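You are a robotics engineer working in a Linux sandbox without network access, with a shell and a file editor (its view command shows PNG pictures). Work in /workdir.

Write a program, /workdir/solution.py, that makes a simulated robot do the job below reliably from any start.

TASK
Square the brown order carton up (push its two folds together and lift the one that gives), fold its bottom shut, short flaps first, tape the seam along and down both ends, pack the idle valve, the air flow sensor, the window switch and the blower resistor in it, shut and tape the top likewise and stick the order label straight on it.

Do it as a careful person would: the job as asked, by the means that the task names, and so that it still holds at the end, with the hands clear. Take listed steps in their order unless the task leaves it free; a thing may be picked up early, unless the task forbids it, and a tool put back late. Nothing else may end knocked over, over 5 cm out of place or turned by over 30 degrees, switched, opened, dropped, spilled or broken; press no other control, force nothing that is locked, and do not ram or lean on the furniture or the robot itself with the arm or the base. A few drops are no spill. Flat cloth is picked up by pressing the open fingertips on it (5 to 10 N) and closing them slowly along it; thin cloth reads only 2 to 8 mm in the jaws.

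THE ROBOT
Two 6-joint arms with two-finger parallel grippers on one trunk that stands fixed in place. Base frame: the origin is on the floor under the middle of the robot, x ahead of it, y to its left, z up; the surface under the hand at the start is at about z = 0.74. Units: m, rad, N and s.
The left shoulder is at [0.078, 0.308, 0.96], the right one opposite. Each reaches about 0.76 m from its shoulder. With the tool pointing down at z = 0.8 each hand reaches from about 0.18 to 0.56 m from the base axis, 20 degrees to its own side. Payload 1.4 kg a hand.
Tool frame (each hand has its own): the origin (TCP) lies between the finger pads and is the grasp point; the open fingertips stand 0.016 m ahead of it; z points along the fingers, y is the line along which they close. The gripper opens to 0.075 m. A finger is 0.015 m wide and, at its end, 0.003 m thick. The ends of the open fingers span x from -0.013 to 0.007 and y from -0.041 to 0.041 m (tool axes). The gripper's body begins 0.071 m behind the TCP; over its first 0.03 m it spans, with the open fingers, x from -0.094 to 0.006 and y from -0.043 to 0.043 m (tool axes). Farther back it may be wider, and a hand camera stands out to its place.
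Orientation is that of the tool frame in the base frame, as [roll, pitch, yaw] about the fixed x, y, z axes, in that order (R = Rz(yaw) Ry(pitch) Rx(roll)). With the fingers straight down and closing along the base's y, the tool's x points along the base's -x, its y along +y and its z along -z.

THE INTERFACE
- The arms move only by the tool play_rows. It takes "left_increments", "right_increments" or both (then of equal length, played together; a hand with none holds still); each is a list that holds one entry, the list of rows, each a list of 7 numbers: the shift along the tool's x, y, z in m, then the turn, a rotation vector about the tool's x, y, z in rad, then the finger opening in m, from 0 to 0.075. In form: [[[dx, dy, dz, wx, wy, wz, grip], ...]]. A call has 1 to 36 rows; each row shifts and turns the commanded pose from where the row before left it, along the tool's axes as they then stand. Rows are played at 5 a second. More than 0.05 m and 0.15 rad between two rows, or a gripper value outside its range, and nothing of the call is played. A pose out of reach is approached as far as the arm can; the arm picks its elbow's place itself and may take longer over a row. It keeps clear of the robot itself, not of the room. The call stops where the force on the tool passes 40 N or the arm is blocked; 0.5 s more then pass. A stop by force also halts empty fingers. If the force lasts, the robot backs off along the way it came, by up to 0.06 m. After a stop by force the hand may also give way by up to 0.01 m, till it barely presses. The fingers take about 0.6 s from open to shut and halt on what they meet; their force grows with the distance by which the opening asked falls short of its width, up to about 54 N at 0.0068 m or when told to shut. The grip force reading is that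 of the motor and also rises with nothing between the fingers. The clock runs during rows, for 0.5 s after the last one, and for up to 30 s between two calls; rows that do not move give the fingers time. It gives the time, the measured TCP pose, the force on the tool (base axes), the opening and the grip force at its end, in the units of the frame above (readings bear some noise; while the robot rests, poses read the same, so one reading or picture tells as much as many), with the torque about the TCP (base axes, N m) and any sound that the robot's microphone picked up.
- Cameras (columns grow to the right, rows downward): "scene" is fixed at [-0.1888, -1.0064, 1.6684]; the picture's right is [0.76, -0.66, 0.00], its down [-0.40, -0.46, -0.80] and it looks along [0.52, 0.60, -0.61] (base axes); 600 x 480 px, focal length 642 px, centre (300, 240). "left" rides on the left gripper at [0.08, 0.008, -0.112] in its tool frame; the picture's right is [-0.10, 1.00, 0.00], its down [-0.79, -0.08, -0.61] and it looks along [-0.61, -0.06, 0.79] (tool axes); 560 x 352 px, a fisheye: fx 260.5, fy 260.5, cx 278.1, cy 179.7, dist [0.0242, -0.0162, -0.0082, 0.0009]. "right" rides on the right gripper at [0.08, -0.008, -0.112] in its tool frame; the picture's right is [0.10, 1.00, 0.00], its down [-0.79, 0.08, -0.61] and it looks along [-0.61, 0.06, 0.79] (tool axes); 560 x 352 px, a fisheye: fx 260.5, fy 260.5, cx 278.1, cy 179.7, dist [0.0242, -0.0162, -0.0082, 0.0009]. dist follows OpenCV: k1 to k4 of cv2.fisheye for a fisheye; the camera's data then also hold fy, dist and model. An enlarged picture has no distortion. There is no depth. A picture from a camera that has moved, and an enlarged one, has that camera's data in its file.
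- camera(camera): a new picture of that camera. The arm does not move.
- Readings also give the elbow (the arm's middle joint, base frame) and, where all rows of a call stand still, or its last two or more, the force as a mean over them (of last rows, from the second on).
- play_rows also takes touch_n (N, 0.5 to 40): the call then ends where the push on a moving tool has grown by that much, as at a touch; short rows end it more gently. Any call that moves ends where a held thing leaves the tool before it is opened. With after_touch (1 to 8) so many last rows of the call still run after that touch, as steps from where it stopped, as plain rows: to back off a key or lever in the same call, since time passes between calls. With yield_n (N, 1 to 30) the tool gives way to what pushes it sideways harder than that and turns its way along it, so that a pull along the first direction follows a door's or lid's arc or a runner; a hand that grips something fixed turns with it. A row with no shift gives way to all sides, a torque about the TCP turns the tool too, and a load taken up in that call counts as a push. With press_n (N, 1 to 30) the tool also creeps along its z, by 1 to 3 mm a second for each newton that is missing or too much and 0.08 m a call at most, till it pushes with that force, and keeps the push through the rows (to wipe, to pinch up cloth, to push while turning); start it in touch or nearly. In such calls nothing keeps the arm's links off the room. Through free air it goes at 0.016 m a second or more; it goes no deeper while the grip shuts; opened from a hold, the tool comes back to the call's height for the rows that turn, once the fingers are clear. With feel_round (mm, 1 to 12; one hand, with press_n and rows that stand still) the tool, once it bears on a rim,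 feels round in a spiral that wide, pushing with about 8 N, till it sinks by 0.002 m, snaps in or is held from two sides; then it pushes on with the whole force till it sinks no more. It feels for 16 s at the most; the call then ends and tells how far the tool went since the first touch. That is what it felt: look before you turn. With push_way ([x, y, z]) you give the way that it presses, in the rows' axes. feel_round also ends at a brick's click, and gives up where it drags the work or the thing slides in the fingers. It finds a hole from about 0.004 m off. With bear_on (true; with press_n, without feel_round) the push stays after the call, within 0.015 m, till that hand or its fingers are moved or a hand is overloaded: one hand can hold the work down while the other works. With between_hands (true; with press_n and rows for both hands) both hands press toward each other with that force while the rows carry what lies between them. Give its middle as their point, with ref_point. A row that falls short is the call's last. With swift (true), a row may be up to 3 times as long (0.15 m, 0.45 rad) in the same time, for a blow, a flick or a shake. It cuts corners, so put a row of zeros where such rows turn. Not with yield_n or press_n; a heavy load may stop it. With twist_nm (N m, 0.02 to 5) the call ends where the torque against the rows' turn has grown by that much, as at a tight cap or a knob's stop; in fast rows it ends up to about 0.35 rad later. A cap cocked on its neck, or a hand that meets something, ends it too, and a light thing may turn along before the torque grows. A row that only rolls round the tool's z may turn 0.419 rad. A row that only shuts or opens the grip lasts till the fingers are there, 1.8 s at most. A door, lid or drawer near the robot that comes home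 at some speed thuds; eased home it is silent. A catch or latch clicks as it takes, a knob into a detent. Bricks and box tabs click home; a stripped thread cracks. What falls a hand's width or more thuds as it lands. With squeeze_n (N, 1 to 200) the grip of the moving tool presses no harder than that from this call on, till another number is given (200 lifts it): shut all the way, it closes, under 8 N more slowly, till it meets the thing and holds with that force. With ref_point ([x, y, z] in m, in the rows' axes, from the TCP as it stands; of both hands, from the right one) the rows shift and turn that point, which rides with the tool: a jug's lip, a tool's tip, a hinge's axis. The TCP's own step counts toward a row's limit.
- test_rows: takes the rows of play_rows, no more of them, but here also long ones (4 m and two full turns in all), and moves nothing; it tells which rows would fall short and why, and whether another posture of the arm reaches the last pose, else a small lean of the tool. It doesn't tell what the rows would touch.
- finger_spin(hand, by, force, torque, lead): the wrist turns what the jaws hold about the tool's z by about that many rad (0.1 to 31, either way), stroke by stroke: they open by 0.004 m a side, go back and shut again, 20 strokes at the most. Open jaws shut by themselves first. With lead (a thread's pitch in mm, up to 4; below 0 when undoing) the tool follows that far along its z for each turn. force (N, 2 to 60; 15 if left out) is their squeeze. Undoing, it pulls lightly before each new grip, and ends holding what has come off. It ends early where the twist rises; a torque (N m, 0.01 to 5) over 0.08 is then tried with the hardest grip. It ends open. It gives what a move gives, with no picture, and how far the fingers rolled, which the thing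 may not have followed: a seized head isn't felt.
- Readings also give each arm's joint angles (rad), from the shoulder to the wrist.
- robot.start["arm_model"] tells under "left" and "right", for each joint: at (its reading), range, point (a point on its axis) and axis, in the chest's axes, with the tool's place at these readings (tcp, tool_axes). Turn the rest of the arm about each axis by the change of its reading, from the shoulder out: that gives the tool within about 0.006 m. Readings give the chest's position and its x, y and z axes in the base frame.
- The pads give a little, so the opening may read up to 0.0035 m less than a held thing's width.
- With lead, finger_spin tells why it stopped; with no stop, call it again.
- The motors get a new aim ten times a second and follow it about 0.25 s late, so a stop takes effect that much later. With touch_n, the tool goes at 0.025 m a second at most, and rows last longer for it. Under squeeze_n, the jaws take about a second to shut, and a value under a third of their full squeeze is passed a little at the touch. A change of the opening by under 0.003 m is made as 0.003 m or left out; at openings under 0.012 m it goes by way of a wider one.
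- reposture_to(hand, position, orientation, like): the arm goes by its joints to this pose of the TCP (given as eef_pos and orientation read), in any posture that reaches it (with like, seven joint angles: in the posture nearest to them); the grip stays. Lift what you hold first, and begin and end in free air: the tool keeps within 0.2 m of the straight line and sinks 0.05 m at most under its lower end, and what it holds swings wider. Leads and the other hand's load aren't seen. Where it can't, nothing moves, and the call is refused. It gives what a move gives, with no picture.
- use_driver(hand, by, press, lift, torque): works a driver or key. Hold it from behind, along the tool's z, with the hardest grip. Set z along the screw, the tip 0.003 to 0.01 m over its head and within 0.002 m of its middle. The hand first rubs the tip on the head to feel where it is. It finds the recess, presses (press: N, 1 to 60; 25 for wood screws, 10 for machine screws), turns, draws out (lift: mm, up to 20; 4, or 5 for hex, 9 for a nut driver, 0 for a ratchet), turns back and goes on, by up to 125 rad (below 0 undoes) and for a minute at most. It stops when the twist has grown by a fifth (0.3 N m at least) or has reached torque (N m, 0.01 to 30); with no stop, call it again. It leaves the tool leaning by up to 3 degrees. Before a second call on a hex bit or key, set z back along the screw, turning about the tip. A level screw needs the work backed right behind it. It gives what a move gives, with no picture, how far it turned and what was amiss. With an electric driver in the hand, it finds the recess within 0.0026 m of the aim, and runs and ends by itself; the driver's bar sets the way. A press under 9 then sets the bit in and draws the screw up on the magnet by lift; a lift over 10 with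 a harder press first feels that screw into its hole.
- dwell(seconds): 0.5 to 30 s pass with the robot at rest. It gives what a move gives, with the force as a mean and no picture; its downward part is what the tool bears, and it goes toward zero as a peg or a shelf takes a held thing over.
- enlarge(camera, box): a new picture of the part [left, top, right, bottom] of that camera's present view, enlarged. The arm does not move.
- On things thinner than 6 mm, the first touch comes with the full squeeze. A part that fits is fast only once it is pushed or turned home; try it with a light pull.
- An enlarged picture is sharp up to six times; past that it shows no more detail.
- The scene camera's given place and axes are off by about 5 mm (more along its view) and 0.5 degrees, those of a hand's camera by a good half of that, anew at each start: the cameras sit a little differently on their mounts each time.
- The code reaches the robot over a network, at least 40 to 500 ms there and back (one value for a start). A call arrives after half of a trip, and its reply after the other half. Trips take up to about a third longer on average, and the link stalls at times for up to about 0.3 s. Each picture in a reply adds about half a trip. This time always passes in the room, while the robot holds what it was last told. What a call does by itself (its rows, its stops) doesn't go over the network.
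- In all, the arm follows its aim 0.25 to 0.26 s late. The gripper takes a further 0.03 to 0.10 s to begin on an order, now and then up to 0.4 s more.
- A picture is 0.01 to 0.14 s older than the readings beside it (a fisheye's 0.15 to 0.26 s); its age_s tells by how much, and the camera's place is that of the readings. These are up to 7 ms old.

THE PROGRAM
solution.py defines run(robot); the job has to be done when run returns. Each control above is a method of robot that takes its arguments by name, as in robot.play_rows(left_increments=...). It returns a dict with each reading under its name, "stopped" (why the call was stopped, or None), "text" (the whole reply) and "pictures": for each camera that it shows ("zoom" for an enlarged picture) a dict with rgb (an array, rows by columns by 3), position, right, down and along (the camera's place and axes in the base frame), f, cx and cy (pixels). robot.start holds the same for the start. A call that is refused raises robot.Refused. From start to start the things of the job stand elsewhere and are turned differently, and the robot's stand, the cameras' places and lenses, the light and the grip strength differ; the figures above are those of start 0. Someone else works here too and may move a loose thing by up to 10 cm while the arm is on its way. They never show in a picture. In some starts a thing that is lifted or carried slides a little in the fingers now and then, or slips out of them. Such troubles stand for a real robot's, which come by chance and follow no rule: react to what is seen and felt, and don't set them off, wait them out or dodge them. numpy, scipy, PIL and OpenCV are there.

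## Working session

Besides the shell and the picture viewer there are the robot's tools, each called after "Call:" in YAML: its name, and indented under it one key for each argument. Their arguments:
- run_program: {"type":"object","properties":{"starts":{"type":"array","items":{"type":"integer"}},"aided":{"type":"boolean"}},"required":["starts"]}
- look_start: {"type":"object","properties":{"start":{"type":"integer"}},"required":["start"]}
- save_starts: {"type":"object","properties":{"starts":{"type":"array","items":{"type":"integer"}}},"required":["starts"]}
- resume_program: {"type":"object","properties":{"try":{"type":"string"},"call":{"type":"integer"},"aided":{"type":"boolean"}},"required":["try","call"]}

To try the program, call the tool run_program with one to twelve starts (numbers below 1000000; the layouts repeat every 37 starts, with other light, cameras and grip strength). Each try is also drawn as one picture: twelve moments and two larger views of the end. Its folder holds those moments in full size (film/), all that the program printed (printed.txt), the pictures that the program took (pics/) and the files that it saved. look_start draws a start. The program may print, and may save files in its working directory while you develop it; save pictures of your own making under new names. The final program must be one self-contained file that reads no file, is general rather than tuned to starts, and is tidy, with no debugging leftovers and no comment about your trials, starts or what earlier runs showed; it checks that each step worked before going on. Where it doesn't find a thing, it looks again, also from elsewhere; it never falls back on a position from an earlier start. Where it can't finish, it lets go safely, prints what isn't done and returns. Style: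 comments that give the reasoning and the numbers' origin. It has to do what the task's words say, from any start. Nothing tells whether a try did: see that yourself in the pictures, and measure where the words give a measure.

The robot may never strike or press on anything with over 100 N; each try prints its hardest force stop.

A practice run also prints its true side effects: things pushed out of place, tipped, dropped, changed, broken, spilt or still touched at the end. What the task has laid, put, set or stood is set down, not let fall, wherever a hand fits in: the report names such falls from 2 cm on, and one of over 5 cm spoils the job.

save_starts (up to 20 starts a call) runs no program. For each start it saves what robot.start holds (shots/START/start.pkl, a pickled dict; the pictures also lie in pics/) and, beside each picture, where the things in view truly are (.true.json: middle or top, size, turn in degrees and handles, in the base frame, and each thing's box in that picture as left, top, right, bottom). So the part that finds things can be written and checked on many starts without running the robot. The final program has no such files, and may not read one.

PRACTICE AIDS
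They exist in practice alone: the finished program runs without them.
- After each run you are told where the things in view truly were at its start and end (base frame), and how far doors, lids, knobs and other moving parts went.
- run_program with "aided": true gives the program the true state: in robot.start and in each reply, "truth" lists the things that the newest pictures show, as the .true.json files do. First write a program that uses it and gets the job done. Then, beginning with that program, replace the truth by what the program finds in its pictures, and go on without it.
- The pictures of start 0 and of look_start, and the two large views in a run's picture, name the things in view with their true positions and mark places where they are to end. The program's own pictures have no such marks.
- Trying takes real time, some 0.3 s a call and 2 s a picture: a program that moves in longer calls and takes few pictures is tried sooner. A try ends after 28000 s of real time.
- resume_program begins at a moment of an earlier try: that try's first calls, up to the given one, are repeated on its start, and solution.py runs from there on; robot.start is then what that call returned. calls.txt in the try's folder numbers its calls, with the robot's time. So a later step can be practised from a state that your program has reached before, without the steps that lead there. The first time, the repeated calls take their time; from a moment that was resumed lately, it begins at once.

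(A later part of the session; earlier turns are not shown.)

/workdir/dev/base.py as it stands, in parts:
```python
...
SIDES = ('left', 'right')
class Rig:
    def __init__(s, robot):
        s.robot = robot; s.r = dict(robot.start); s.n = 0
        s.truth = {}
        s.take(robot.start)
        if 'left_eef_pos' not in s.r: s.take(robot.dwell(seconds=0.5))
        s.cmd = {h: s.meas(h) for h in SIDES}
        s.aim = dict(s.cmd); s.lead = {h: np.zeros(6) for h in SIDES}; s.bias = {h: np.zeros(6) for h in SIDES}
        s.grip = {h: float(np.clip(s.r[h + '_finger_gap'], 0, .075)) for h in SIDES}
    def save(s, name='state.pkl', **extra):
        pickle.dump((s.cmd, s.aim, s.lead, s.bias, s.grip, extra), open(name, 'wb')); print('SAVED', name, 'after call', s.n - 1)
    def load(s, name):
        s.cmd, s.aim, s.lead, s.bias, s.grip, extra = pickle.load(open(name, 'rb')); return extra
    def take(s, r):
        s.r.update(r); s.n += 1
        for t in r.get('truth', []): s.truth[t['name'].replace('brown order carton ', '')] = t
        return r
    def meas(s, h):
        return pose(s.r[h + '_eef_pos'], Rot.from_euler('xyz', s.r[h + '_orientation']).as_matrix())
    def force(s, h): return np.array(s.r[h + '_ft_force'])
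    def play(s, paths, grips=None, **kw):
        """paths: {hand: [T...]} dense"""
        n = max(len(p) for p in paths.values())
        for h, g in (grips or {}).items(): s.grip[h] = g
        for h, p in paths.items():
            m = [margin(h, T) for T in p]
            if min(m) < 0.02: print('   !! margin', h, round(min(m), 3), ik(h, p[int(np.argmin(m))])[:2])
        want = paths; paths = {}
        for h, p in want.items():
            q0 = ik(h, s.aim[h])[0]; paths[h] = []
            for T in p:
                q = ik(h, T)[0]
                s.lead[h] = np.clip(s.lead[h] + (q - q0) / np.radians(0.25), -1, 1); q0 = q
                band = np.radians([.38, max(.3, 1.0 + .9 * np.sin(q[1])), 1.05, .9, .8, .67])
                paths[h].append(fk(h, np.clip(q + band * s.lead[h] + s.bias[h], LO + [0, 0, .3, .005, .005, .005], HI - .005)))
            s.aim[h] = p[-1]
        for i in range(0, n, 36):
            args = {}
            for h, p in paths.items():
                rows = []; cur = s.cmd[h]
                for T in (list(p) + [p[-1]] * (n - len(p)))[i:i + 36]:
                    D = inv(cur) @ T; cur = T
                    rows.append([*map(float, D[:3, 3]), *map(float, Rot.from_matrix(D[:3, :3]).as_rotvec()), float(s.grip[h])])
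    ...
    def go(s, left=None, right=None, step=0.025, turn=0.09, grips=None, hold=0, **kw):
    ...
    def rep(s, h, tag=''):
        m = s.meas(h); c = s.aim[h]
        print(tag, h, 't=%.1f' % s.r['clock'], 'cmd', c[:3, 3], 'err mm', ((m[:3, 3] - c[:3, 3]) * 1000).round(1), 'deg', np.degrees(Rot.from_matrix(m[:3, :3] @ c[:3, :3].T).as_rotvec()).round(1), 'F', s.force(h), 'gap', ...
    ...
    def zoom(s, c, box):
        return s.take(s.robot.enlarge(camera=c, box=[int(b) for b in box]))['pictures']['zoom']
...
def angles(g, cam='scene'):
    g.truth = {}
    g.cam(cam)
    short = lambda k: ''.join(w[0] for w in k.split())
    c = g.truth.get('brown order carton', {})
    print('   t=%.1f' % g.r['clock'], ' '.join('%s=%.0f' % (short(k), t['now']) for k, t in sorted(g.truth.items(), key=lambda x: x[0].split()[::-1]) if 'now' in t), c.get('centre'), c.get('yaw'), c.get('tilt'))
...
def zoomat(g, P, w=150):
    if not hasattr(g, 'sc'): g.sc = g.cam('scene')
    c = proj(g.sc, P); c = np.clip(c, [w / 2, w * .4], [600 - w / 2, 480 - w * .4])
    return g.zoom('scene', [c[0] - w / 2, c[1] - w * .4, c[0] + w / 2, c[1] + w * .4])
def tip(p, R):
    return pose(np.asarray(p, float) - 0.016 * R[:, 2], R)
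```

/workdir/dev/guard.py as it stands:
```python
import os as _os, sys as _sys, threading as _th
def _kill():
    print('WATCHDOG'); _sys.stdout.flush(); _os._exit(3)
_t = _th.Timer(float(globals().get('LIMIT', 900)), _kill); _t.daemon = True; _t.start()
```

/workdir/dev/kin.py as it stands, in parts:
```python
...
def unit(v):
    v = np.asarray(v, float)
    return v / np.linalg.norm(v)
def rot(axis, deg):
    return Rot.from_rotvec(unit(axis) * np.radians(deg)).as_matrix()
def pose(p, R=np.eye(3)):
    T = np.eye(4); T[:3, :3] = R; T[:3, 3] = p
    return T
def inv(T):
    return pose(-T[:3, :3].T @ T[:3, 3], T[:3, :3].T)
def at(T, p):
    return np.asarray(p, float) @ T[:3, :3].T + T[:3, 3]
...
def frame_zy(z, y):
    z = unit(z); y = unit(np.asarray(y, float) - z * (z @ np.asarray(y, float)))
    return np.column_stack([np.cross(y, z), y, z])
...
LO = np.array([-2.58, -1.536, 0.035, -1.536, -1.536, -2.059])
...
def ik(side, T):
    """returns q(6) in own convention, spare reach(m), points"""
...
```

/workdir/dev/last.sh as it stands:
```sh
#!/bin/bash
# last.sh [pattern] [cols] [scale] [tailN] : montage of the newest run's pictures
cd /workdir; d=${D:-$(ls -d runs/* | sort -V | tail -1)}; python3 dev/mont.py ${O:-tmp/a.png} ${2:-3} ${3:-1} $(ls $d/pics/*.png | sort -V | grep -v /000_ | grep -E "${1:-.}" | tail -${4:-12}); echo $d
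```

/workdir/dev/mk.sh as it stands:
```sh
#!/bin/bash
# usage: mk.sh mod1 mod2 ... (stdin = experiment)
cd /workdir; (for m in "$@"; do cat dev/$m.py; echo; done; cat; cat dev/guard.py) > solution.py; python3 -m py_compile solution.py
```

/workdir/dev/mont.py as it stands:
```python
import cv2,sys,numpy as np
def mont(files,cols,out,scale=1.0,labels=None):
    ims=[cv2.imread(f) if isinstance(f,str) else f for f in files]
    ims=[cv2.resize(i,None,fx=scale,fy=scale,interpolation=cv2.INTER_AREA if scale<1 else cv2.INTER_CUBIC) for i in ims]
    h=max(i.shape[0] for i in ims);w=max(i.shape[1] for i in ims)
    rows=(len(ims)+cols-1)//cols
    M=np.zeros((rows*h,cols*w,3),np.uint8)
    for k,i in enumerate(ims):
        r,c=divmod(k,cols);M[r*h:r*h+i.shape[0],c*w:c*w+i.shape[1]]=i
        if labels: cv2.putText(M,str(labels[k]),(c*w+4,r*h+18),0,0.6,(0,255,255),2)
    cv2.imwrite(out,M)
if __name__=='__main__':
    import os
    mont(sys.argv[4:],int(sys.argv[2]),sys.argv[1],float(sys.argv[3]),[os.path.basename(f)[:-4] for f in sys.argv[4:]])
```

Call:
run_program:
  starts: [12]
  aided: true

```text
start 12: the program ran to its end; ended at 16 s after 15 calls; force stops 0; side effects: wj carton right is still touched; wj carton left is still touched; picture: runs/009_start12/film.png
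truly, at the start (base frame, m): idle valve middle [0.483, 0.214, 0.759], turned 80.0 degrees; brown order carton inside top [0.418, 0.004, 0.829], turned -80.0 degrees; air flow sensor middle [0.234, 0.353, 0.754], turned 81.0 degrees; window switch middle [0.346, 0.389, 0.756], turned 45.0 degrees; blower resistor middle [0.275, 0.27, 0.756], turned 174.0 degrees; order label middle [0.566, 0.279, 0.816], turned -80.0 degrees; brown order carton front bottom flap middle [0.37, -0.005, 0.743], turned to 0.0 degrees (shut 90.0, open 0.0); brown order carton left bottom flap middle [0.367, 0.03, 0.749], turned to 0.0 degrees (shut 90.0, open 0.0); brown order carton back bottom flap middle [0.4, -0.172, 0.752], turned to 0.0 degrees (shut 90.0, open 0.0); brown order carton left wall middle [0.456, 0.046, 0.749], turned to 2.0 degrees (shut 90.0, open 0.0); brown order carton right bottom flap middle [0.41, -0.206, 0.746], turned to -0.0 degrees (shut 90.0, open 0.0); brown order carton back wall middle [0.492, -0.155, 0.752], turned to 178.0 degrees (shut 90.0, open 0.0); brown order carton right wall middle [0.498, -0.19, 0.746], turned to 2.0 degrees (shut 90.0, open 0.0); brown order carton left top flap middle [0.544, 0.062, 0.749], turned to 0.0 degrees (shut 90.0, open 0.0); brown order carton front top flap middle [0.554, 0.028, 0.743], turned to 0.0 degrees (shut 90.0, open 0.0); label feeder middle [0.592, 0.284, 0.778], turned -80.0 degrees
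truly, at the end (base frame, m): idle valve middle [0.483, 0.214, 0.759], turned 80.0 degrees; brown order carton inside top [0.42, 0.06, 0.867], turned -72.0 degrees; air flow sensor middle [0.234, 0.353, 0.754], turned 81.0 degrees; window switch middle [0.346, 0.389, 0.756], turned 45.0 degrees; blower resistor middle [0.275, 0.27, 0.756], turned 174.0 degrees; order label middle [0.566, 0.279, 0.816], turned -80.0 degrees; brown order carton left wall middle [0.46, 0.078, 0.78], turned to 2.0 degrees (shut 90.0, open 0.0); brown order carton right wall middle [0.532, -0.137, 0.862], turned to 2.0 degrees (shut 90.0, open 0.0); brown order carton right bottom flap middle [0.446, -0.165, 0.862], turned to -0.0 degrees (shut 90.0, open 0.0); brown order carton left bottom flap middle [0.375, 0.049, 0.78], turned to 0.0 degrees (shut 90.0, open 0.0); brown order carton back wall middle [0.521, -0.103, 0.856], turned to 178.0 degrees (shut 90.0, open 0.0); brown order carton left top flap middle [0.546, 0.106, 0.779], turned to 0.0 degrees (shut 90.0, open 0.0); brown order carton right top flap middle [0.617, -0.108, 0.862], turned to -0.0 degrees (shut 90.0, open 0.0); brown order carton back bottom flap middle [0.432, -0.132, 0.856], turned to 0.0 degrees (shut 90.0, open 0.0); brown order carton front bottom flap middle [0.382, 0.015, 0.786], turned to 0.0 degrees (shut 90.0, open 0.0); brown order carton back top flap middle [0.61, -0.073, 0.855], turned to 0.0 degrees (shut 90.0, open 0.0)
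truly, parts that move: brown order carton front bottom flap turns from 90 (shut) to 0 (open) degrees: 0 at the start, 0 to 0 on the way, 0 at the end; brown order carton left bottom flap turns from 90 (shut) to 0 (open) degrees: 0 at the start, 0 to 0 on the way, 0 at the end; brown order carton back bottom flap turns from 90 (shut) to 0 (open) degrees: 0 at the start, 0 to 0 on the way, 0 at the end; brown order carton left wall turns from 90 (shut) to 0 (open) degrees: 2 at the start, 2 to 2 on the way, 2 at the end; brown order carton right bottom flap turns from 90 (shut) to 0 (open) degrees: -0 at the start, -0 to -0 on the way, -0 at the end; brown order carton back wall turns from 90 (shut) to 0 (open) degrees: 178 at the start, 178 to 178 on the way, 178 at the end; brown order carton right wall turns from 90 (shut) to 0 (open) degrees: 2 at the start, 2 to 2 on the way, 2 at the end; brown order carton left top flap turns from 90 (shut) to 0 (open) degrees: 0 at the start, 0 to 0 on the way, 0 at the end
 left t=6.0 cmd [0.4325 0.1506 0.7567] err mm [-7.2  1.7  4.1] deg [0.1 1.3 0. ] F [-2.1  3.4 12.4] gap 0.0 42.3
 right t=6.0 cmd [ 0.5121 -0.3027  0.7596] err mm [-4.8 -2.5 -2.1] deg [ 0.   0.7 -0.3] F [-0.7 -0.3  4.3] gap 0.0 43.1
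   t=6.0 bbf=0 fbf=0 lbf=0 rbf=-0 ltf=0 rtf=-0 bw=178 lw=2 rw=2 None None None
 left t=8.6 cmd [0.4325 0.1506 0.7567] err mm [-7.2  1.7  4.1] deg [-0.   1.4  0.1] F [-1.5  3.  12.2] gap 0.0 42.6
 right t=8.6 cmd [ 0.5035 -0.2535  0.7596] err mm [ 1.5 -7.1 -1.1] deg [-0.8 -0.6 -0.2] F [ 4.8 -3.7 -1.4] gap 0.0 42.4
   t=8.6 bbf=0 fbf=0 lbf=0 rbf=-0 ltf=0 rtf=-0 bw=178 lw=2 rw=2 None None None
 left t=9.9 cmd [0.4325 0.1506 0.7567] err mm [-7.3  1.8  4.1] deg [-0.   1.4  0.1] F [-2.5  4.2 11.7] gap 0.0 42.6
 right t=9.9 cmd [ 0.5004 -0.237   0.7758] err mm [  8.7 -20.2  -4.4] deg [-2.4 -2.3 -1.2] F [ 6.8 -5.6 -2.7] gap 0.0 42.5
   t=9.9 bbf=0 fbf=0 lbf=0 rbf=-0 ftf=0 ltf=0 bw=178 lw=2 rw=2 None None None
 left t=11.2 cmd [0.4325 0.1506 0.7567] err mm [-7.3  1.8  4.1] deg [-0.   1.4  0.1] F [-2.4  4.3 12.2] gap 0.0 42.3
 right t=11.2 cmd [ 0.4992 -0.2313  0.7983] err mm [  8.5 -24.9  -7.6] deg [-3.5 -1.7 -1.8] F [ 5.7 -7.9 -2.9] gap 0.0 43.1
   t=11.2 bbf=0 fbf=0 lbf=0 rbf=-0 ftf=0 ltf=0 bw=178 lw=2 rw=2 None None None
 left t=12.7 cmd [0.4325 0.1506 0.7567] err mm [-7.3  1.9  4.1] deg [-0.   1.5  0.2] F [-2.6  3.7 11.7] gap 0.0 42.2
 right t=12.7 cmd [ 0.4962 -0.2158  0.8291] err mm [ 16.5 -33.9  -6.2] deg [-5.5 -3.3 -2.8] F [ 6.7 -8.2 -1.5] gap 0.0 42.3
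   t=12.7 bbf=0 fbf=0 lbf=0 rbf=-0 btf=0 ltf=0 bw=178 lw=2 rw=2 None None None
 left t=14.2 cmd [0.4325 0.1506 0.7567] err mm [-7.3  1.9  4.1] deg [-0.   1.5  0.2] F [-2.9  4.  11.2] gap 0.0 41.8
 right t=14.2 cmd [ 0.4919 -0.1928  0.8545] err mm [ 31.7 -45.6   2.2] deg [-7.1 -7.3 -4.5] F [  7.4 -10.6   1. ] gap 0.0 42.3
   t=14.2 bbf=0 fbf=0 lbf=0 rbf=-0 btf=0 ltf=0 rtf=-0 bw=178 lw=2 rw=2 None None None
 left t=15.8 cmd [0.4325 0.1506 0.7567] err mm [-7.3  2.   4.1] deg [-0.1  1.5  0.3] F [-2.7  3.5 11.2] gap 0.0 42.0
 right t=15.8 cmd [ 0.4846 -0.1535  0.8771] err mm [ 59.1 -61.2  21.2] deg [ -7.9 -13.6  -7.7] F [  9.5 -14.6   3.8] gap 0.0 42.3
   t=15.8 bbf=0 fbf=0 lbf=0 rbf=-0 btf=0 ltf=0 rtf=-0 bw=178 lw=2 rw=2 None None None
SAVED state.pkl after call 15
```

```bash
cd /workdir && cat >> dev/kin.py <<'E'
STIFF = np.array([80., 80, 80, 10, 10, 10])
def torques(side, T, force, moment=np.zeros(3)):
    """Joint torques that make this force at the TCP (and this moment), base axes."""
    q, _, (S, E, J4, W) = ik(side, T)
    et = np.array([-np.sin(q[0]), np.cos(q[0]), 0])
    axes = [Z, et, et, et, unit(np.cross(W - J4, et)), T[:3, 2]]
    points = [S - 0.02 * np.cross(et, Z), S, E, J4, W, W]
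    return np.array([a @ (np.cross(T[:3, 3] - p, force) + moment) for a, p in zip(axes, points)])
E
python3 - <<'E'
s=open('/workdir/dev/base.py').read()
s=s.replace("def play(s, paths, grips=None, **kw):","def play(s, paths, grips=None, push=None, **kw):")
s=s.replace("s.aim = dict(s.cmd);","s.aim = dict(s.cmd); s.push = {h: np.zeros(3) for h in SIDES};")
s=s.replace("""            for T in p:
                q = ik(h, T)[0]
""","""            f0 = s.push[h]; s.push[h] = np.asarray((push or {}).get(h, f0), float)
            for k, T in enumerate(p):
                q = ik(h, T)[0]
                f = f0 + (s.push[h] - f0) * min(1, (k + 1) / max(1, len(p) - 1))
                ff = torques(h, T, f, np.cross(.016 * T[:3, 2], f)) / STIFF
""")
s=s.replace("+ s.bias[h], LO","+ s.bias[h] + ff, LO").replace("s.bias, s.grip,","s.bias, s.push, s.grip,")
open('/workdir/dev/base.py','w').write(s)
E
dev/mk.sh kin base <<'E'
def run(robot):
    g=Rig(robot)
    t=g.truth['inside']; Rc=rot(Z,t['yaw']); u,v=Rc[:,0],Rc[:,1]
    zt=t['top'][2]-.089
    C=pose(np.array([*t['top'][:2],zt])+.0445*v,Rc)
    RL=frame_zy(u-Z*2+.7*v,-u); RR=frame_zy(-u-Z*1.5+v*.6,-u)
    g.go(left=tip(at(C,[-.135,0,.12]),RL),right=tip(at(C,[.31,0,.12]),RR),grips={'left':0,'right':0})
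    g.go(left=tip(at(C,[-.13,0.005,.003]),RL),right=tip(at(C,[.31,0,.008]),RR),step=.015)
    g.go(right=tip(at(C,[.272,0,.008]),RR),step=.005)
    g.go(right=g.aim['right'],left=g.aim['left'],hold=4,push={'right':-6*u,'left':6*u})
    g.go(right=tip(at(C,[.27,0,.04]),RR),step=.005)
    for f in (8,11,14,17,20,23,26,29):
        g.go(right=g.aim['right'],left=g.aim['left'],hold=4,push={'right':-f*u+f*.08*Z,'left':f*u})
        g.rep('left');g.rep('right',f);angles(g)
        if g.truth['left wall']['now']>5: break
    g.save(C=C)
E
```

```text
(no output)
```

Call:
run_program:
  starts: [12]
  aided: true

```text
start 12: the program ran to its end; ended at 25 s after 21 calls; force stops 0; side effects: wj carton is still touched; wj carton right is still touched; wj carton left is still touched; picture: runs/010_start12/film.png
truly, at the start (base frame, m): idle valve middle [0.483, 0.214, 0.759], turned 80.0 degrees; brown order carton inside top [0.418, 0.004, 0.829], turned -80.0 degrees; air flow sensor middle [0.234, 0.353, 0.754], turned 81.0 degrees; window switch middle [0.346, 0.389, 0.756], turned 45.0 degrees; blower resistor middle [0.275, 0.27, 0.756], turned 174.0 degrees; order label middle [0.566, 0.279, 0.816], turned -80.0 degrees; brown order carton front bottom flap middle [0.37, -0.005, 0.743], turned to 0.0 degrees (shut 90.0, open 0.0); brown order carton left bottom flap middle [0.367, 0.03, 0.749], turned to 0.0 degrees (shut 90.0, open 0.0); brown order carton back bottom flap middle [0.4, -0.172, 0.752], turned to 0.0 degrees (shut 90.0, open 0.0); brown order carton left wall middle [0.456, 0.046, 0.749], turned to 2.0 degrees (shut 90.0, open 0.0); brown order carton right bottom flap middle [0.41, -0.206, 0.746], turned to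 -0.0 degrees (shut 90.0, open 0.0); brown order carton back wall middle [0.492, -0.155, 0.752], turned to 178.0 degrees (shut 90.0, open 0.0); brown order carton right wall middle [0.498, -0.19, 0.746], turned to 2.0 degrees (shut 90.0, open 0.0); brown order carton left top flap middle [0.544, 0.062, 0.749], turned to 0.0 degrees (shut 90.0, open 0.0); brown order carton front top flap middle [0.554, 0.028, 0.743], turned to 0.0 degrees (shut 90.0, open 0.0); label feeder middle [0.592, 0.284, 0.778], turned -80.0 degrees
truly, at the end (base frame, m): idle valve middle [0.483, 0.214, 0.759], turned 80.0 degrees; brown order carton inside top [0.414, 0.031, 0.843], turned -79.0 degrees; air flow sensor middle [0.234, 0.353, 0.754], turned 81.0 degrees; window switch middle [0.346, 0.389, 0.756], turned 45.0 degrees; blower resistor middle [0.275, 0.27, 0.756], turned 174.0 degrees; order label middle [0.566, 0.279, 0.816], turned -80.0 degrees; brown order carton left wall middle [0.453, 0.065, 0.759], turned to 2.0 degrees (shut 90.0, open 0.0); brown order carton right wall middle [0.498, -0.17, 0.784], turned to 2.0 degrees (shut 90.0, open 0.0); brown order carton left bottom flap middle [0.365, 0.048, 0.759], turned to 0.0 degrees (shut 90.0, open 0.0); brown order carton right bottom flap middle [0.41, -0.187, 0.784], turned to -0.0 degrees (shut 90.0, open 0.0); brown order carton back wall middle [0.492, -0.135, 0.787], turned to 178.0 degrees (shut 90.0, open 0.0); brown order carton left top flap middle [0.541, 0.082, 0.759], turned to 0.0 degrees (shut 90.0, open 0.0); brown order carton front bottom flap middle [0.368, 0.012, 0.757], turned to 0.0 degrees (shut 90.0, open 0.0); brown order carton back bottom flap middle [0.399, -0.153, 0.787], turned to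 0.0 degrees (shut 90.0, open 0.0); brown order carton front top flap middle [0.552, 0.047, 0.757], turned to -0.0 degrees (shut 90.0, open 0.0); red tape gun middle [0.554, -0.42, 0.77], turned 20.0 degrees
truly, parts that move: brown order carton front bottom flap turns from 90 (shut) to 0 (open) degrees: 0 at the start, 0 to 0 on the way, 0 at the end; brown order carton left bottom flap turns from 90 (shut) to 0 (open) degrees: 0 at the start, 0 to 0 on the way, 0 at the end; brown order carton back bottom flap turns from 90 (shut) to 0 (open) degrees: 0 at the start, 0 to 0 on the way, 0 at the end; brown order carton left wall turns from 90 (shut) to 0 (open) degrees: 2 at the start, 2 to 2 on the way, 2 at the end; brown order carton right bottom flap turns from 90 (shut) to 0 (open) degrees: -0 at the start, -0 to -0 on the way, -0 at the end; brown order carton back wall turns from 90 (shut) to 0 (open) degrees: 178 at the start, 178 to 178 on the way, 178 at the end; brown order carton right wall turns from 90 (shut) to 0 (open) degrees: 2 at the start, 2 to 2 on the way, 2 at the end; brown order carton left top flap turns from 90 (shut) to 0 (open) degrees: 0 at the start, 0 to 0 on the way, 0 at the end
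42.9
8 right t=13.3 cmd [ 0.5052 -0.2633  0.7926] err mm [-3.6  1.7  0.1] deg [-0.1  1.3 -0.2] F [ 0.2 -7.1 -1.8] gap 0.0 42.7
   t=13.3 bbf=0 fbf=0 lbf=0 rbf=-0 btf=0 ftf=0 ltf=0 bw=178 lw=2 None None None
 left t=15.0 cmd [0.4383 0.1465 0.7567] err mm [-7.4 -1.5  5.4] deg [-0.5  1.3 -0.4] F [-5.1 13.4 13.1] gap 0.0 42.5
11 right t=15.0 cmd [ 0.5052 -0.2633  0.7926] err mm [-3.4  3.   1.8] deg [ 0.1  1.3 -0.2] F [ 3.  -9.4 -3.3] gap 0.0 42.5
   t=15.0 bbf=0 fbf=0 lbf=0 rbf=-0 btf=0 ftf=0 ltf=0 bw=178 lw=2 None None None
 left t=16.8 cmd [0.4383 0.1465 0.7567] err mm [-6.9 -2.3  5.9] deg [-0.7  1.3 -0.4] F [-5.2 16.5 12.9] gap 0.0 42.3
14 right t=16.8 cmd [ 0.5052 -0.2633  0.7926] err mm [-2.7  4.6  4.6] deg [ 0.2  1.2 -0.1] F [  1.7 -11.9  -2.4] gap 0.0 42.4
   t=16.8 bbf=0 fbf=0 lbf=0 rbf=-0 btf=0 ftf=0 ltf=0 bw=178 lw=2 None None None
 left t=18.4 cmd [0.4383 0.1465 0.7567] err mm [-7.  -3.3  6.2] deg [-0.7  1.2 -0.5] F [-6.5 19.8 11.4] gap 0.0 42.4
17 right t=18.4 cmd [ 0.5052 -0.2633  0.7926] err mm [-2.5  5.7  7.3] deg [ 0.4  1.1 -0.3] F [  6.1 -13.9  -2.2] gap 0.0 41.8
   t=18.4 bbf=0 fbf=0 lbf=0 rbf=-0 btf=0 ftf=-0 ltf=0 bw=178 lw=2 None None None
 left t=20.1 cmd [0.4383 0.1465 0.7567] err mm [-6.9 -4.4  6.5] deg [-0.8  1.2 -0.5] F [-7.2 23.2 12.1] gap 0.0 42.5
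20 right t=20.1 cmd [ 0.5052 -0.2633  0.7926] err mm [-2.9  6.8  7.1] deg [ 0.5  1.2 -0.1] F [  2.2 -16.7  -1.6] gap 0.0 42.5
   t=20.1 bbf=0 fbf=0 lbf=0 rbf=-0 btf=0 ftf=-0 ltf=0 bw=178 lw=2 None None None
 left t=21.8 cmd [0.4383 0.1465 0.7567] err mm [-6.7 -5.3  6.9] deg [-1.   1.1 -0.6] F [-7.1 25.3 12.3] gap 0.0 42.2
23 right t=21.8 cmd [ 0.5052 -0.2633  0.7926] err mm [-2.7  7.9  8.4] deg [ 0.8  1.3 -0.1] F [  3.3 -19.5  -1.5] gap 0.0 42.1
   t=21.8 bbf=0 fbf=0 lbf=0 rbf=-0 btf=0 ftf=-0 ltf=0 bw=178 lw=2 None None None
 left t=23.5 cmd [0.4383 0.1465 0.7567] err mm [-6.6 -5.9  7.2] deg [-1.   1.  -0.7] F [-9.2 27.5 11.8] gap 0.0 42.4
26 right t=23.5 cmd [ 0.5052 -0.2633  0.7926] err mm [-2.5  9.2 11.4] deg [ 1.   1.4 -0.4] F [  5.2 -22.7  -0.3] gap 0.0 42.4
   t=23.5 bbf=0 fbf=0 lbf=0 rbf=-0 btf=0 ftf=-0 ltf=0 bw=178 lw=2 None None None
 left t=25.3 cmd [0.4383 0.1465 0.7567] err mm [-6.5 -7.   7.8] deg [-1.3  1.  -0.8] F [-9.3 29.7 12.1] gap 0.0 42.4
29 right t=25.3 cmd [ 0.5052 -0.2633  0.7926] err mm [-1.6 11.  14.4] deg [ 1.3  1.2 -0.3] F [  2.6 -24.3  -0.4] gap 0.0 42.8
   t=25.3 bbf=0 fbf=0 lbf=0 rbf=-0 btf=0 ftf=-0 ltf=0 bw=178 lw=2 None None None
SAVED state.pkl after call 21
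```

```bash
cd /workdir && dev/mk.sh kin base <<'E'
def run(robot):
    g=Rig(robot)
    t=g.truth['inside']; Rc=rot(Z,t['yaw']); u,v=Rc[:,0],Rc[:,1]
    zt=t['top'][2]-.089
    C=pose(np.array([*t['top'][:2],zt])+.0445*v,Rc)
    zoomat(g,at(C,[.29,-.09,0]),100);zoomat(g,at(C,[.08,-.11,0]),100);zoomat(g,at(C,[-.12,-.09,0]),100)
    tp=lambda h:(at(inv(C),at(g.meas(h),[0,0,.016]))*1000).round(1)
    RL=frame_zy(u-Z*1.7,-u); RR=frame_zy(-u-Z*1.7,-u)
    g.go(left=tip(at(C,[-.135,0,.12]),RL),right=tip(at(C,[.31,0,.12]),RR),grips={'left':0,'right':0})
    g.go(left=tip(at(C,[-.13,0.005,.003]),RL),right=tip(at(C,[.31,0,-.004]),RR),step=.015)
    z0=tp('right')[2]/1000; print(tp('left'),tp('right'),g.force('left'),g.force('right'))
    for hh in (.011,.009,.007,.005,.003):
        g.go(right=[tip(at(C,[.305,0,z0+hh]),RR),tip(at(C,[.275,0,z0+hh]),RR)],step=.005)
        print('h',hh,tp('right'))
        g.go(right=g.aim['right'],left=g.aim['left'],hold=4,push={'right':-12*u,'left':12*u})
        g.zoom('right',[200,90,360,210])
        g.go(right=tip(at(C,[.275,0,z0+.03]),RR),left=g.aim['left'],step=.004,push={'right':-28*u,'left':24*u})
        print(tp('left'),tp('right'),g.force('right'));angles(g)
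        if g.truth['left wall']['now']>5: break
        g.go(right=tip(at(C,[.275,0,z0+hh]),RR),left=g.aim['left'],step=.005,push={'right':0*u,'left':0*u})
    g.zoom('left',[200,90,360,210])
    g.save(C=C)
E
```

```text
(no output)
```

Call:
run_program:
  starts: [12]
  aided: true

```text
start 12: the program ran to its end; ended at 13 s after 12 calls; force stops 0; side effects: wj carton right is still touched; wj carton back is still touched; picture: runs/011_start12/film.png
truly, at the start (base frame, m): idle valve middle [0.483, 0.214, 0.759], turned 80.0 degrees; brown order carton inside top [0.418, 0.004, 0.829], turned -80.0 degrees; air flow sensor middle [0.234, 0.353, 0.754], turned 81.0 degrees; window switch middle [0.346, 0.389, 0.756], turned 45.0 degrees; blower resistor middle [0.275, 0.27, 0.756], turned 174.0 degrees; order label middle [0.566, 0.279, 0.816], turned -80.0 degrees; brown order carton front bottom flap middle [0.37, -0.005, 0.743], turned to 0.0 degrees (shut 90.0, open 0.0); brown order carton left bottom flap middle [0.367, 0.03, 0.749], turned to 0.0 degrees (shut 90.0, open 0.0); brown order carton back bottom flap middle [0.4, -0.172, 0.752], turned to 0.0 degrees (shut 90.0, open 0.0); brown order carton left wall middle [0.456, 0.046, 0.749], turned to 2.0 degrees (shut 90.0, open 0.0); brown order carton right bottom flap middle [0.41, -0.206, 0.746], turned to -0.0 degrees (shut 90.0, open 0.0); brown order carton back wall middle [0.492, -0.155, 0.752], turned to 178.0 degrees (shut 90.0, open 0.0); brown order carton right wall middle [0.498, -0.19, 0.746], turned to 2.0 degrees (shut 90.0, open 0.0); brown order carton left top flap middle [0.544, 0.062, 0.749], turned to 0.0 degrees (shut 90.0, open 0.0);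 brown order carton front top flap middle [0.554, 0.028, 0.743], turned to 0.0 degrees (shut 90.0, open 0.0); label feeder middle [0.592, 0.284, 0.778], turned -80.0 degrees
truly, at the end (base frame, m): idle valve middle [0.473, 0.28, 0.759], turned 122.0 degrees; brown order carton inside top [0.401, 0.107, 0.839], turned -89.0 degrees; air flow sensor middle [0.234, 0.353, 0.754], turned 81.0 degrees; window switch middle [0.346, 0.389, 0.756], turned 45.0 degrees; blower resistor middle [0.275, 0.27, 0.756], turned 174.0 degrees; order label middle [0.567, 0.283, 0.816], turned -81.0 degrees; brown order carton left wall middle [0.446, 0.138, 0.765], turned to 8.1 degrees (shut 90.0, open 0.0); brown order carton right wall middle [0.449, -0.102, 0.781], turned to 8.1 degrees (shut 90.0, open 0.0); brown order carton front bottom flap middle [0.352, 0.099, 0.752], turned to -0.0 degrees (shut 90.0, open 0.0); brown order carton left bottom flap middle [0.356, 0.137, 0.765], turned to 0.0 degrees (shut 90.0, open 0.0); brown order carton left top flap middle [0.536, 0.139, 0.765], turned to 0.5 degrees (shut 90.0, open 0.0); brown order carton back wall middle [0.449, -0.065, 0.793], turned to 171.9 degrees (shut 90.0, open 0.0); brown order carton right bottom flap middle [0.36, -0.103, 0.78], turned to -0.0 degrees (shut 90.0, open 0.0); brown order carton back bottom flap middle [0.355, -0.066, 0.793], turned to 0.0 degrees (shut 90.0, open 0.0); brown order carton back top flap middle [0.543, -0.063, 0.794], turned to 0.0 degrees (shut 90.0, open 0.0); red tape gun middle [0.554, -0.418, 0.77], turned 18.0 degrees
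truly, parts that move: brown order carton front bottom flap turns from 90 (shut) to 0 (open) degrees: 0 at the start, 0 to 0 on the way, -0 at the end; brown order carton left bottom flap turns from 90 (shut) to 0 (open) degrees: 0 at the start, 0 to 0 on the way, 0 at the end; brown order carton back bottom flap turns from 90 (shut) to 0 (open) degrees: 0 at the start, 0 to 0 on the way, 0 at the end; brown order carton left wall turns from 90 (shut) to 0 (open) degrees: 2 at the start, 2 to 8.1 on the way, 8.1 at the end; brown order carton right bottom flap turns from 90 (shut) to 0 (open) degrees: -0 at the start, -0 to -0 on the way, -0 at the end; brown order carton back wall turns from 90 (shut) to 0 (open) degrees: 178 at the start, 171.9 to 178 on the way, 171.9 at the end; brown order carton right wall turns from 90 (shut) to 0 (open) degrees: 2 at the start, 2 to 8.1 on the way, 8.1 at the end; brown order carton left top flap turns from 90 (shut) to 0 (open) degrees: 0 at the start, 0 to 0.5 on the way, 0.5 at the end
   !! margin right -0.226 (array([-0.1483,  1.3235,  0.2402,  1.7625,  0.5016, -0.3702]), np.float64(-0.014173008223834271))
   !! margin right -0.201 (array([-0.1483,  1.3488,  0.2402,  1.7371,  0.5016, -0.3702]), np.float64(-0.01096906881953097))
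[-125.9    0.3    8.5] [306.6  -3.1   3.6] [-1.2 -0.2  6.7] [-0.8  0.9  5.7]
h 0.011 [281.3  -0.7  12.9]
[-41.2 -12.4  51.4] [188.2 -45.8  67.1] [ -5.  -13.1  -0.9]
   t=12.3 bbf=0 fbf=-0 lbf=0 rbf=-0 btf=0 ftf=0 ltf=0 bw=172 lw=8 rw=8 None None None
SAVED state.pkl after call 12
```

```bash
cd /workdir && dev/last.sh zoom 3
```

```text
runs/011_start12
```

View /workdir/tmp/a.png

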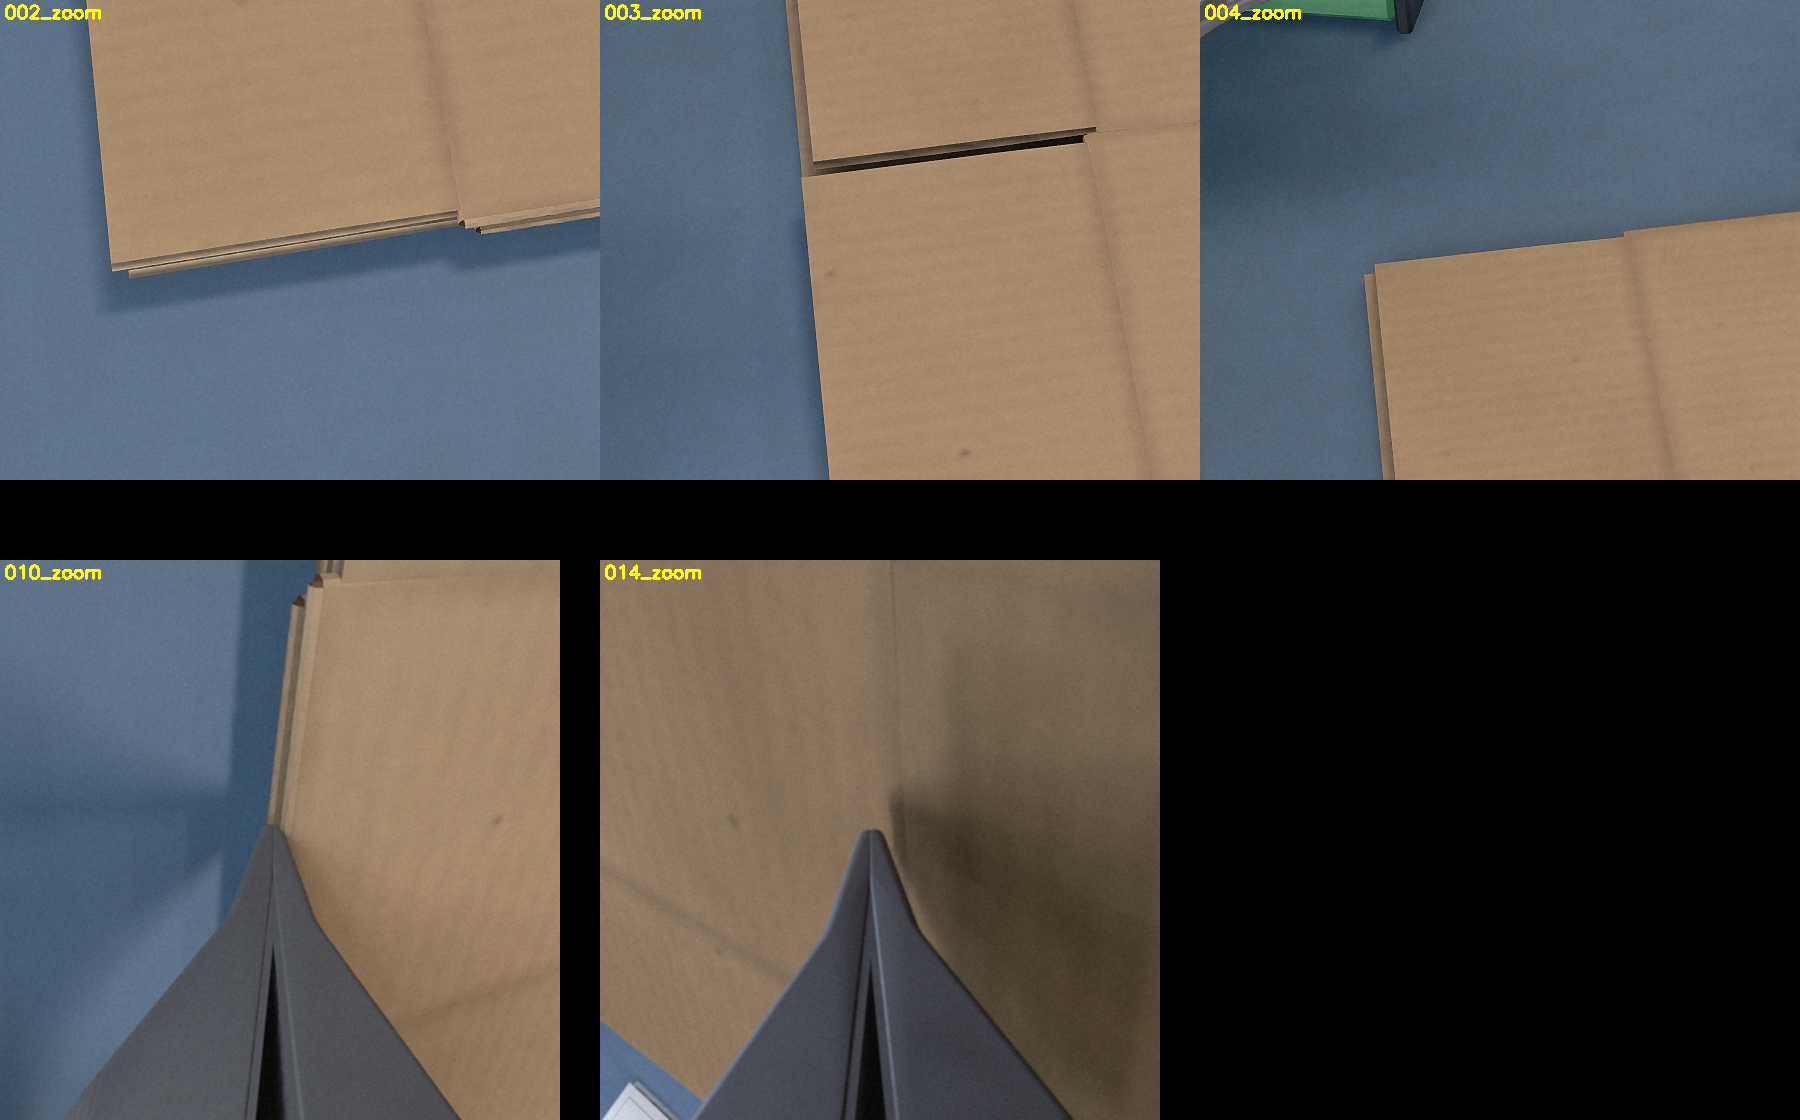

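```bash
cd /workdir && dev/mk.sh kin base <<'E'
def run(robot):
    g=Rig(robot)
    t=g.truth['inside']; Rc=rot(Z,t['yaw']); u,v=Rc[:,0],Rc[:,1]
    zt=t['top'][2]-.089
    C=pose(np.array([*t['top'][:2],zt])+.0445*v,Rc)
    tp=lambda h:(at(inv(C),at(g.meas(h),[0,0,.016]))*1000).round(1)
    RL=frame_zy(u-Z*2+.7*v,-u); RR=frame_zy(-u-Z*1.7+.6*v,-u)
    g.go(left=tip(at(C,[-.135,0,.12]),RL),right=tip(at(C,[.31,0,.12]),RR),grips={'left':0,'right':0})
    g.go(left=tip(at(C,[-.128,0.005,.003]),RL),right=tip(at(C,[.31,0,-.004]),RR),step=.015)
    z0=tp('right')[2]/1000; print(tp('left'),tp('right'),g.force('left'),g.force('right'))
    hh=.011
    g.go(right=[tip(at(C,[.305,0,z0+hh]),RR),tip(at(C,[.28,0,z0+hh]),RR)],step=.005)
    print('h',hh,tp('right'))
    for f in (5,10,15,20,25):
        g.go(right=tip(at(C,[.278,0,z0+hh+.02*(f>5)]),RR),left=g.aim['left'],hold=4,step=.004,push={'right':-f*u,'left':f*u*.7-Z*f*.3})
        print(f,tp('left'),tp('right'),g.force('right'));angles(g)
        if g.truth['left wall']['now']>7: break
    for a in (20,35,50,70,90,50):
        r=.165
        g.go(right=tip(at(C,[.112+r*np.cos(np.radians(a)),0,z0+r*np.sin(np.radians(a))]),frame_zy(-u-Z*1.7*(1-a/200)+v*.6,-u)),left=g.aim['left'],step=.01,push={'right':-3*u,'left':0*u})
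        print(a,tp('left'),tp('right'),g.force('right'));angles(g)
    g.save(C=C)
E
```

```text
(no output)
```

Call:
run_program:
  starts: [12]
  aided: true

```text
start 12: the program ran to its end; ended at 26 s after 21 calls; force stops 0; side effects: wj carton right is still touched; wj carton back is still touched; wj carton left is still touched; picture: runs/012_start12/film.png
truly, at the start (base frame, m): idle valve middle [0.483, 0.214, 0.759], turned 80.0 degrees; brown order carton inside top [0.418, 0.004, 0.829], turned -80.0 degrees; air flow sensor middle [0.234, 0.353, 0.754], turned 81.0 degrees; window switch middle [0.346, 0.389, 0.756], turned 45.0 degrees; blower resistor middle [0.275, 0.27, 0.756], turned 174.0 degrees; order label middle [0.566, 0.279, 0.816], turned -80.0 degrees; brown order carton front bottom flap middle [0.37, -0.005, 0.743], turned to 0.0 degrees (shut 90.0, open 0.0); brown order carton left bottom flap middle [0.367, 0.03, 0.749], turned to 0.0 degrees (shut 90.0, open 0.0); brown order carton back bottom flap middle [0.4, -0.172, 0.752], turned to 0.0 degrees (shut 90.0, open 0.0); brown order carton left wall middle [0.456, 0.046, 0.749], turned to 2.0 degrees (shut 90.0, open 0.0); brown order carton right bottom flap middle [0.41, -0.206, 0.746], turned to -0.0 degrees (shut 90.0, open 0.0); brown order carton back wall middle [0.492, -0.155, 0.752], turned to 178.0 degrees (shut 90.0, open 0.0); brown order carton right wall middle [0.498, -0.19, 0.746], turned to 2.0 degrees (shut 90.0, open 0.0); brown order carton left top flap middle [0.544, 0.062, 0.749], turned to 0.0 degrees (shut 90.0, open 0.0); brown order carton front top flap middle [0.554, 0.028, 0.743], turned to 0.0 degrees (shut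 90.0, open 0.0); label feeder middle [0.592, 0.284, 0.778], turned -80.0 degrees
truly, at the end (base frame, m): brown order carton middle [0.465, 0.026, 0.743], turned -79.0 degrees; idle valve middle [0.483, 0.214, 0.759], turned 80.0 degrees; brown order carton inside top [0.421, 0.017, 0.829], turned -79.0 degrees; air flow sensor middle [0.234, 0.353, 0.754], turned 81.0 degrees; window switch middle [0.346, 0.389, 0.756], turned 45.0 degrees; blower resistor middle [0.275, 0.27, 0.756], turned 174.0 degrees; order label middle [0.566, 0.279, 0.816], turned -80.0 degrees; brown order carton left wall middle [0.451, 0.094, 0.812], turned to 51.8 degrees (shut 90.0, open 0.0); brown order carton right wall middle [0.499, -0.145, 0.81], turned to 51.8 degrees (shut 90.0, open 0.0); brown order carton left bottom flap middle [0.363, 0.076, 0.812], turned to -0.0 degrees (shut 90.0, open 0.0); brown order carton left top flap middle [0.539, 0.111, 0.812], turned to 0.3 degrees (shut 90.0, open 0.0); brown order carton right bottom flap middle [0.411, -0.162, 0.81], turned to 0.0 degrees (shut 90.0, open 0.0); brown order carton back wall middle [0.485, -0.077, 0.88], turned to 128.2 degrees (shut 90.0, open 0.0); brown order carton right top flap middle [0.587, -0.127, 0.81], turned to -0.0 degrees (shut 90.0, open 0.0); brown order carton back bottom flap middle [0.393, -0.095, 0.88], turned to -0.0 degrees (shut 90.0, open 0.0); brown order carton front bottom flap middle [0.373, 0.008, 0.743], turned to 0.4 degrees (shut 90.0, open 0.0)
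truly, parts that move: brown order carton front bottom flap turns from 90 (shut) to 0 (open) degrees: 0 at the start, 0 to 0.4 on the way, 0.4 at the end; brown order carton left bottom flap turns from 90 (shut) to 0 (open) degrees: 0 at the start, 0 to 0 on the way, -0 at the end; brown order carton back bottom flap turns from 90 (shut) to 0 (open) degrees: 0 at the start, 0 to 0 on the way, -0 at the end; brown order carton left wall turns from 90 (shut) to 0 (open) degrees: 2 at the start, 2 to 88.4 on the way, 51.8 at the end; brown order carton right bottom flap turns from 90 (shut) to 0 (open) degrees: -0 at the start, -0 to -0 on the way, 0 at the end; brown order carton back wall turns from 90 (shut) to 0 (open) degrees: 178 at the start, 91.6 to 178 on the way, 128.2 at the end; brown order carton right wall turns from 90 (shut) to 0 (open) degrees: 2 at the start, 2 to 88.4 on the way, 51.8 at the end; brown order carton left top flap turns from 90 (shut) to 0 (open) degrees: 0 at the start, 0 to 0.3 on the way, 0.3 at the end
[-131.    -2.5    6.9] [310.4  -4.5   3.9] [-3.6  3.4 13. ] [-1.8 -0.7  7.2]
h 0.011 [281.3  -2.1  10.8]
5 [-129.9   -2.9    7.1] [273.   -3.1  11.3] [ 7.3 -5.3 -2.6]
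   t=9.9 bbf=0 fbf=0 lbf=0 rbf=-0 btf=0 ftf=0 ltf=0 bw=178 lw=2 None None None
10 [-128.9   -3.1    7.3] [270.2  -7.2  32.7] [ 2.9 -8.7 -3.4]
   t=12.6 bbf=0 fbf=0 lbf=0 rbf=-0 btf=0 ftf=0 ltf=0 bw=178 lw=2 None None None
15 [-127.5   -3.3    7.3] [267.1  -6.8  35. ] [  3.  -13.7  -2.4]
   t=14.3 bbf=0 fbf=0 lbf=0 rbf=-0 btf=0 ftf=0 ltf=0 bw=170 lw=10 None None None
20 [-130.8   -2.5    7. ] [269.6  -5.8  55.1] [ 7.2 -5.3 -1.1]
   t=15.6 bbf=0 fbf=-0 lbf=0 rbf=-0 btf=0 ftf=0 ltf=0 bw=173 lw=7 None None None
35 [-130.8   -2.5    7. ] [262.7  -0.8  92.4] [ 6.7 -7.5  1. ]
   t=17.2 bbf=0 fbf=-0 lbf=0 rbf=-0 btf=0 ftf=-0 ltf=0 bw=173 lw=7 None None None
50 [-131.    -2.4    6.9] [251.4  16.1 131.8] [ 8.2 -9.7  1.5]
   t=18.9 bbf=0 fbf=-0 lbf=0 rbf=-0 btf=0 ftf=-0 ltf=0 rtf=-0 bw=173 lw=7 None None None
70 [-130.9   -2.4    7. ] [167.9   7.7 166.8] [ 6.8 -4.   1.2]
   t=20.8 bbf=-0 fbf=0 lbf=-0 rbf=0 ftf=-0 ltf=0 rtf=-0 bw=111 lw=69 rw=69 None None None
90 [-131.2   -2.3    6.9] [112.9   2.9 179.3] [ 6.4 -5.4  2.2]
   t=22.7 bbf=-0 fbf=0 lbf=-0 rbf=0 ftf=-0 ltf=0 rtf=-0 bw=92 lw=88 rw=88 None None None
50 [-131.1   -2.3    6.9] [211.2   7.3 140. ] [-5.6 -1.   2.4]
   t=25.8 bbf=-0 fbf=0 lbf=-0 rbf=0 ftf=0 ltf=0 rtf=-0 bw=128 lw=52 rw=52 None None None
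SAVED state.pkl after call 21
```

```bash
cd /workdir && dev/last.sh scene 3 .7 6
```

```text
runs/012_start12
```

View /workdir/tmp/a.png

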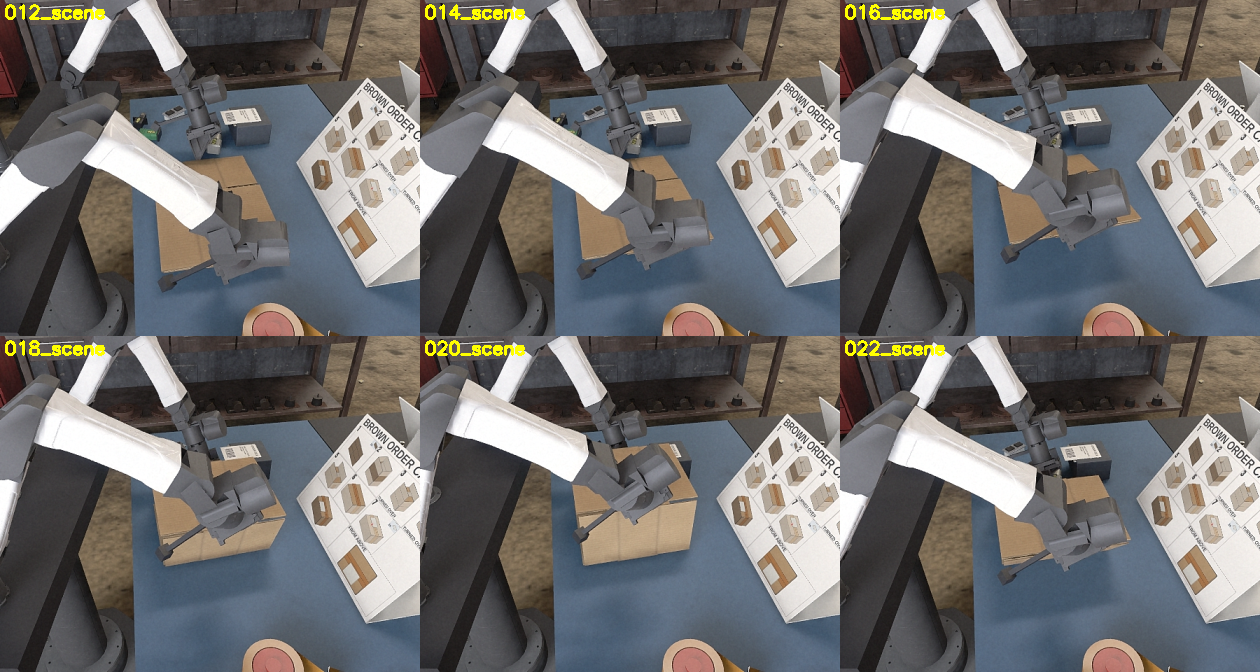

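```bash
cd /workdir && dev/mk.sh kin base <<'E'
def run(robot):
    g=Rig(robot); C=g.load('/workdir/runs/012_start12/state.pkl')['C']; u,v=C[:3,0],C[:3,1]
    tp=lambda h:(at(inv(C),at(g.meas(h),[0,0,.016]))*1000).round(1)
    RR=frame_zy(-u-Z*.9+v*.6,-u); RL=frame_zy(u-Z*.9+.7*v,-u)
    arc=lambda a,r=.165:tip(at(C,[.112+r*np.cos(np.radians(a)),0,.004+r*np.sin(np.radians(a))]),RR)
    g.go(right=[arc(70),arc(90)],left=tip(at(C,[-.128,0.005,.003]),RL),step=.01,push={'right':0*u});angles(g)
    g.go(right=tip(at(C,[.25,0,.2]),RR));angles(g)
    g.take(robot.dwell(seconds=10));angles(g)
    for a in (100,110,120):
        g.go(right=[tip(at(C,[.27,0,.12]),RR),tip(at(C,[.112+.125*np.tan(np.radians(90-a)),0,.125]),RR)],step=.015);angles(g)
        g.go(right=tip(at(C,[.25,0,.13]),RR),step=.015);angles(g)
        g.take(robot.dwell(seconds=5));angles(g)
    g.go(left=tip(at(C,[-.25,0.005,.2]),RL))
    g.save(C=C)
E
```

```text
(no output)
```

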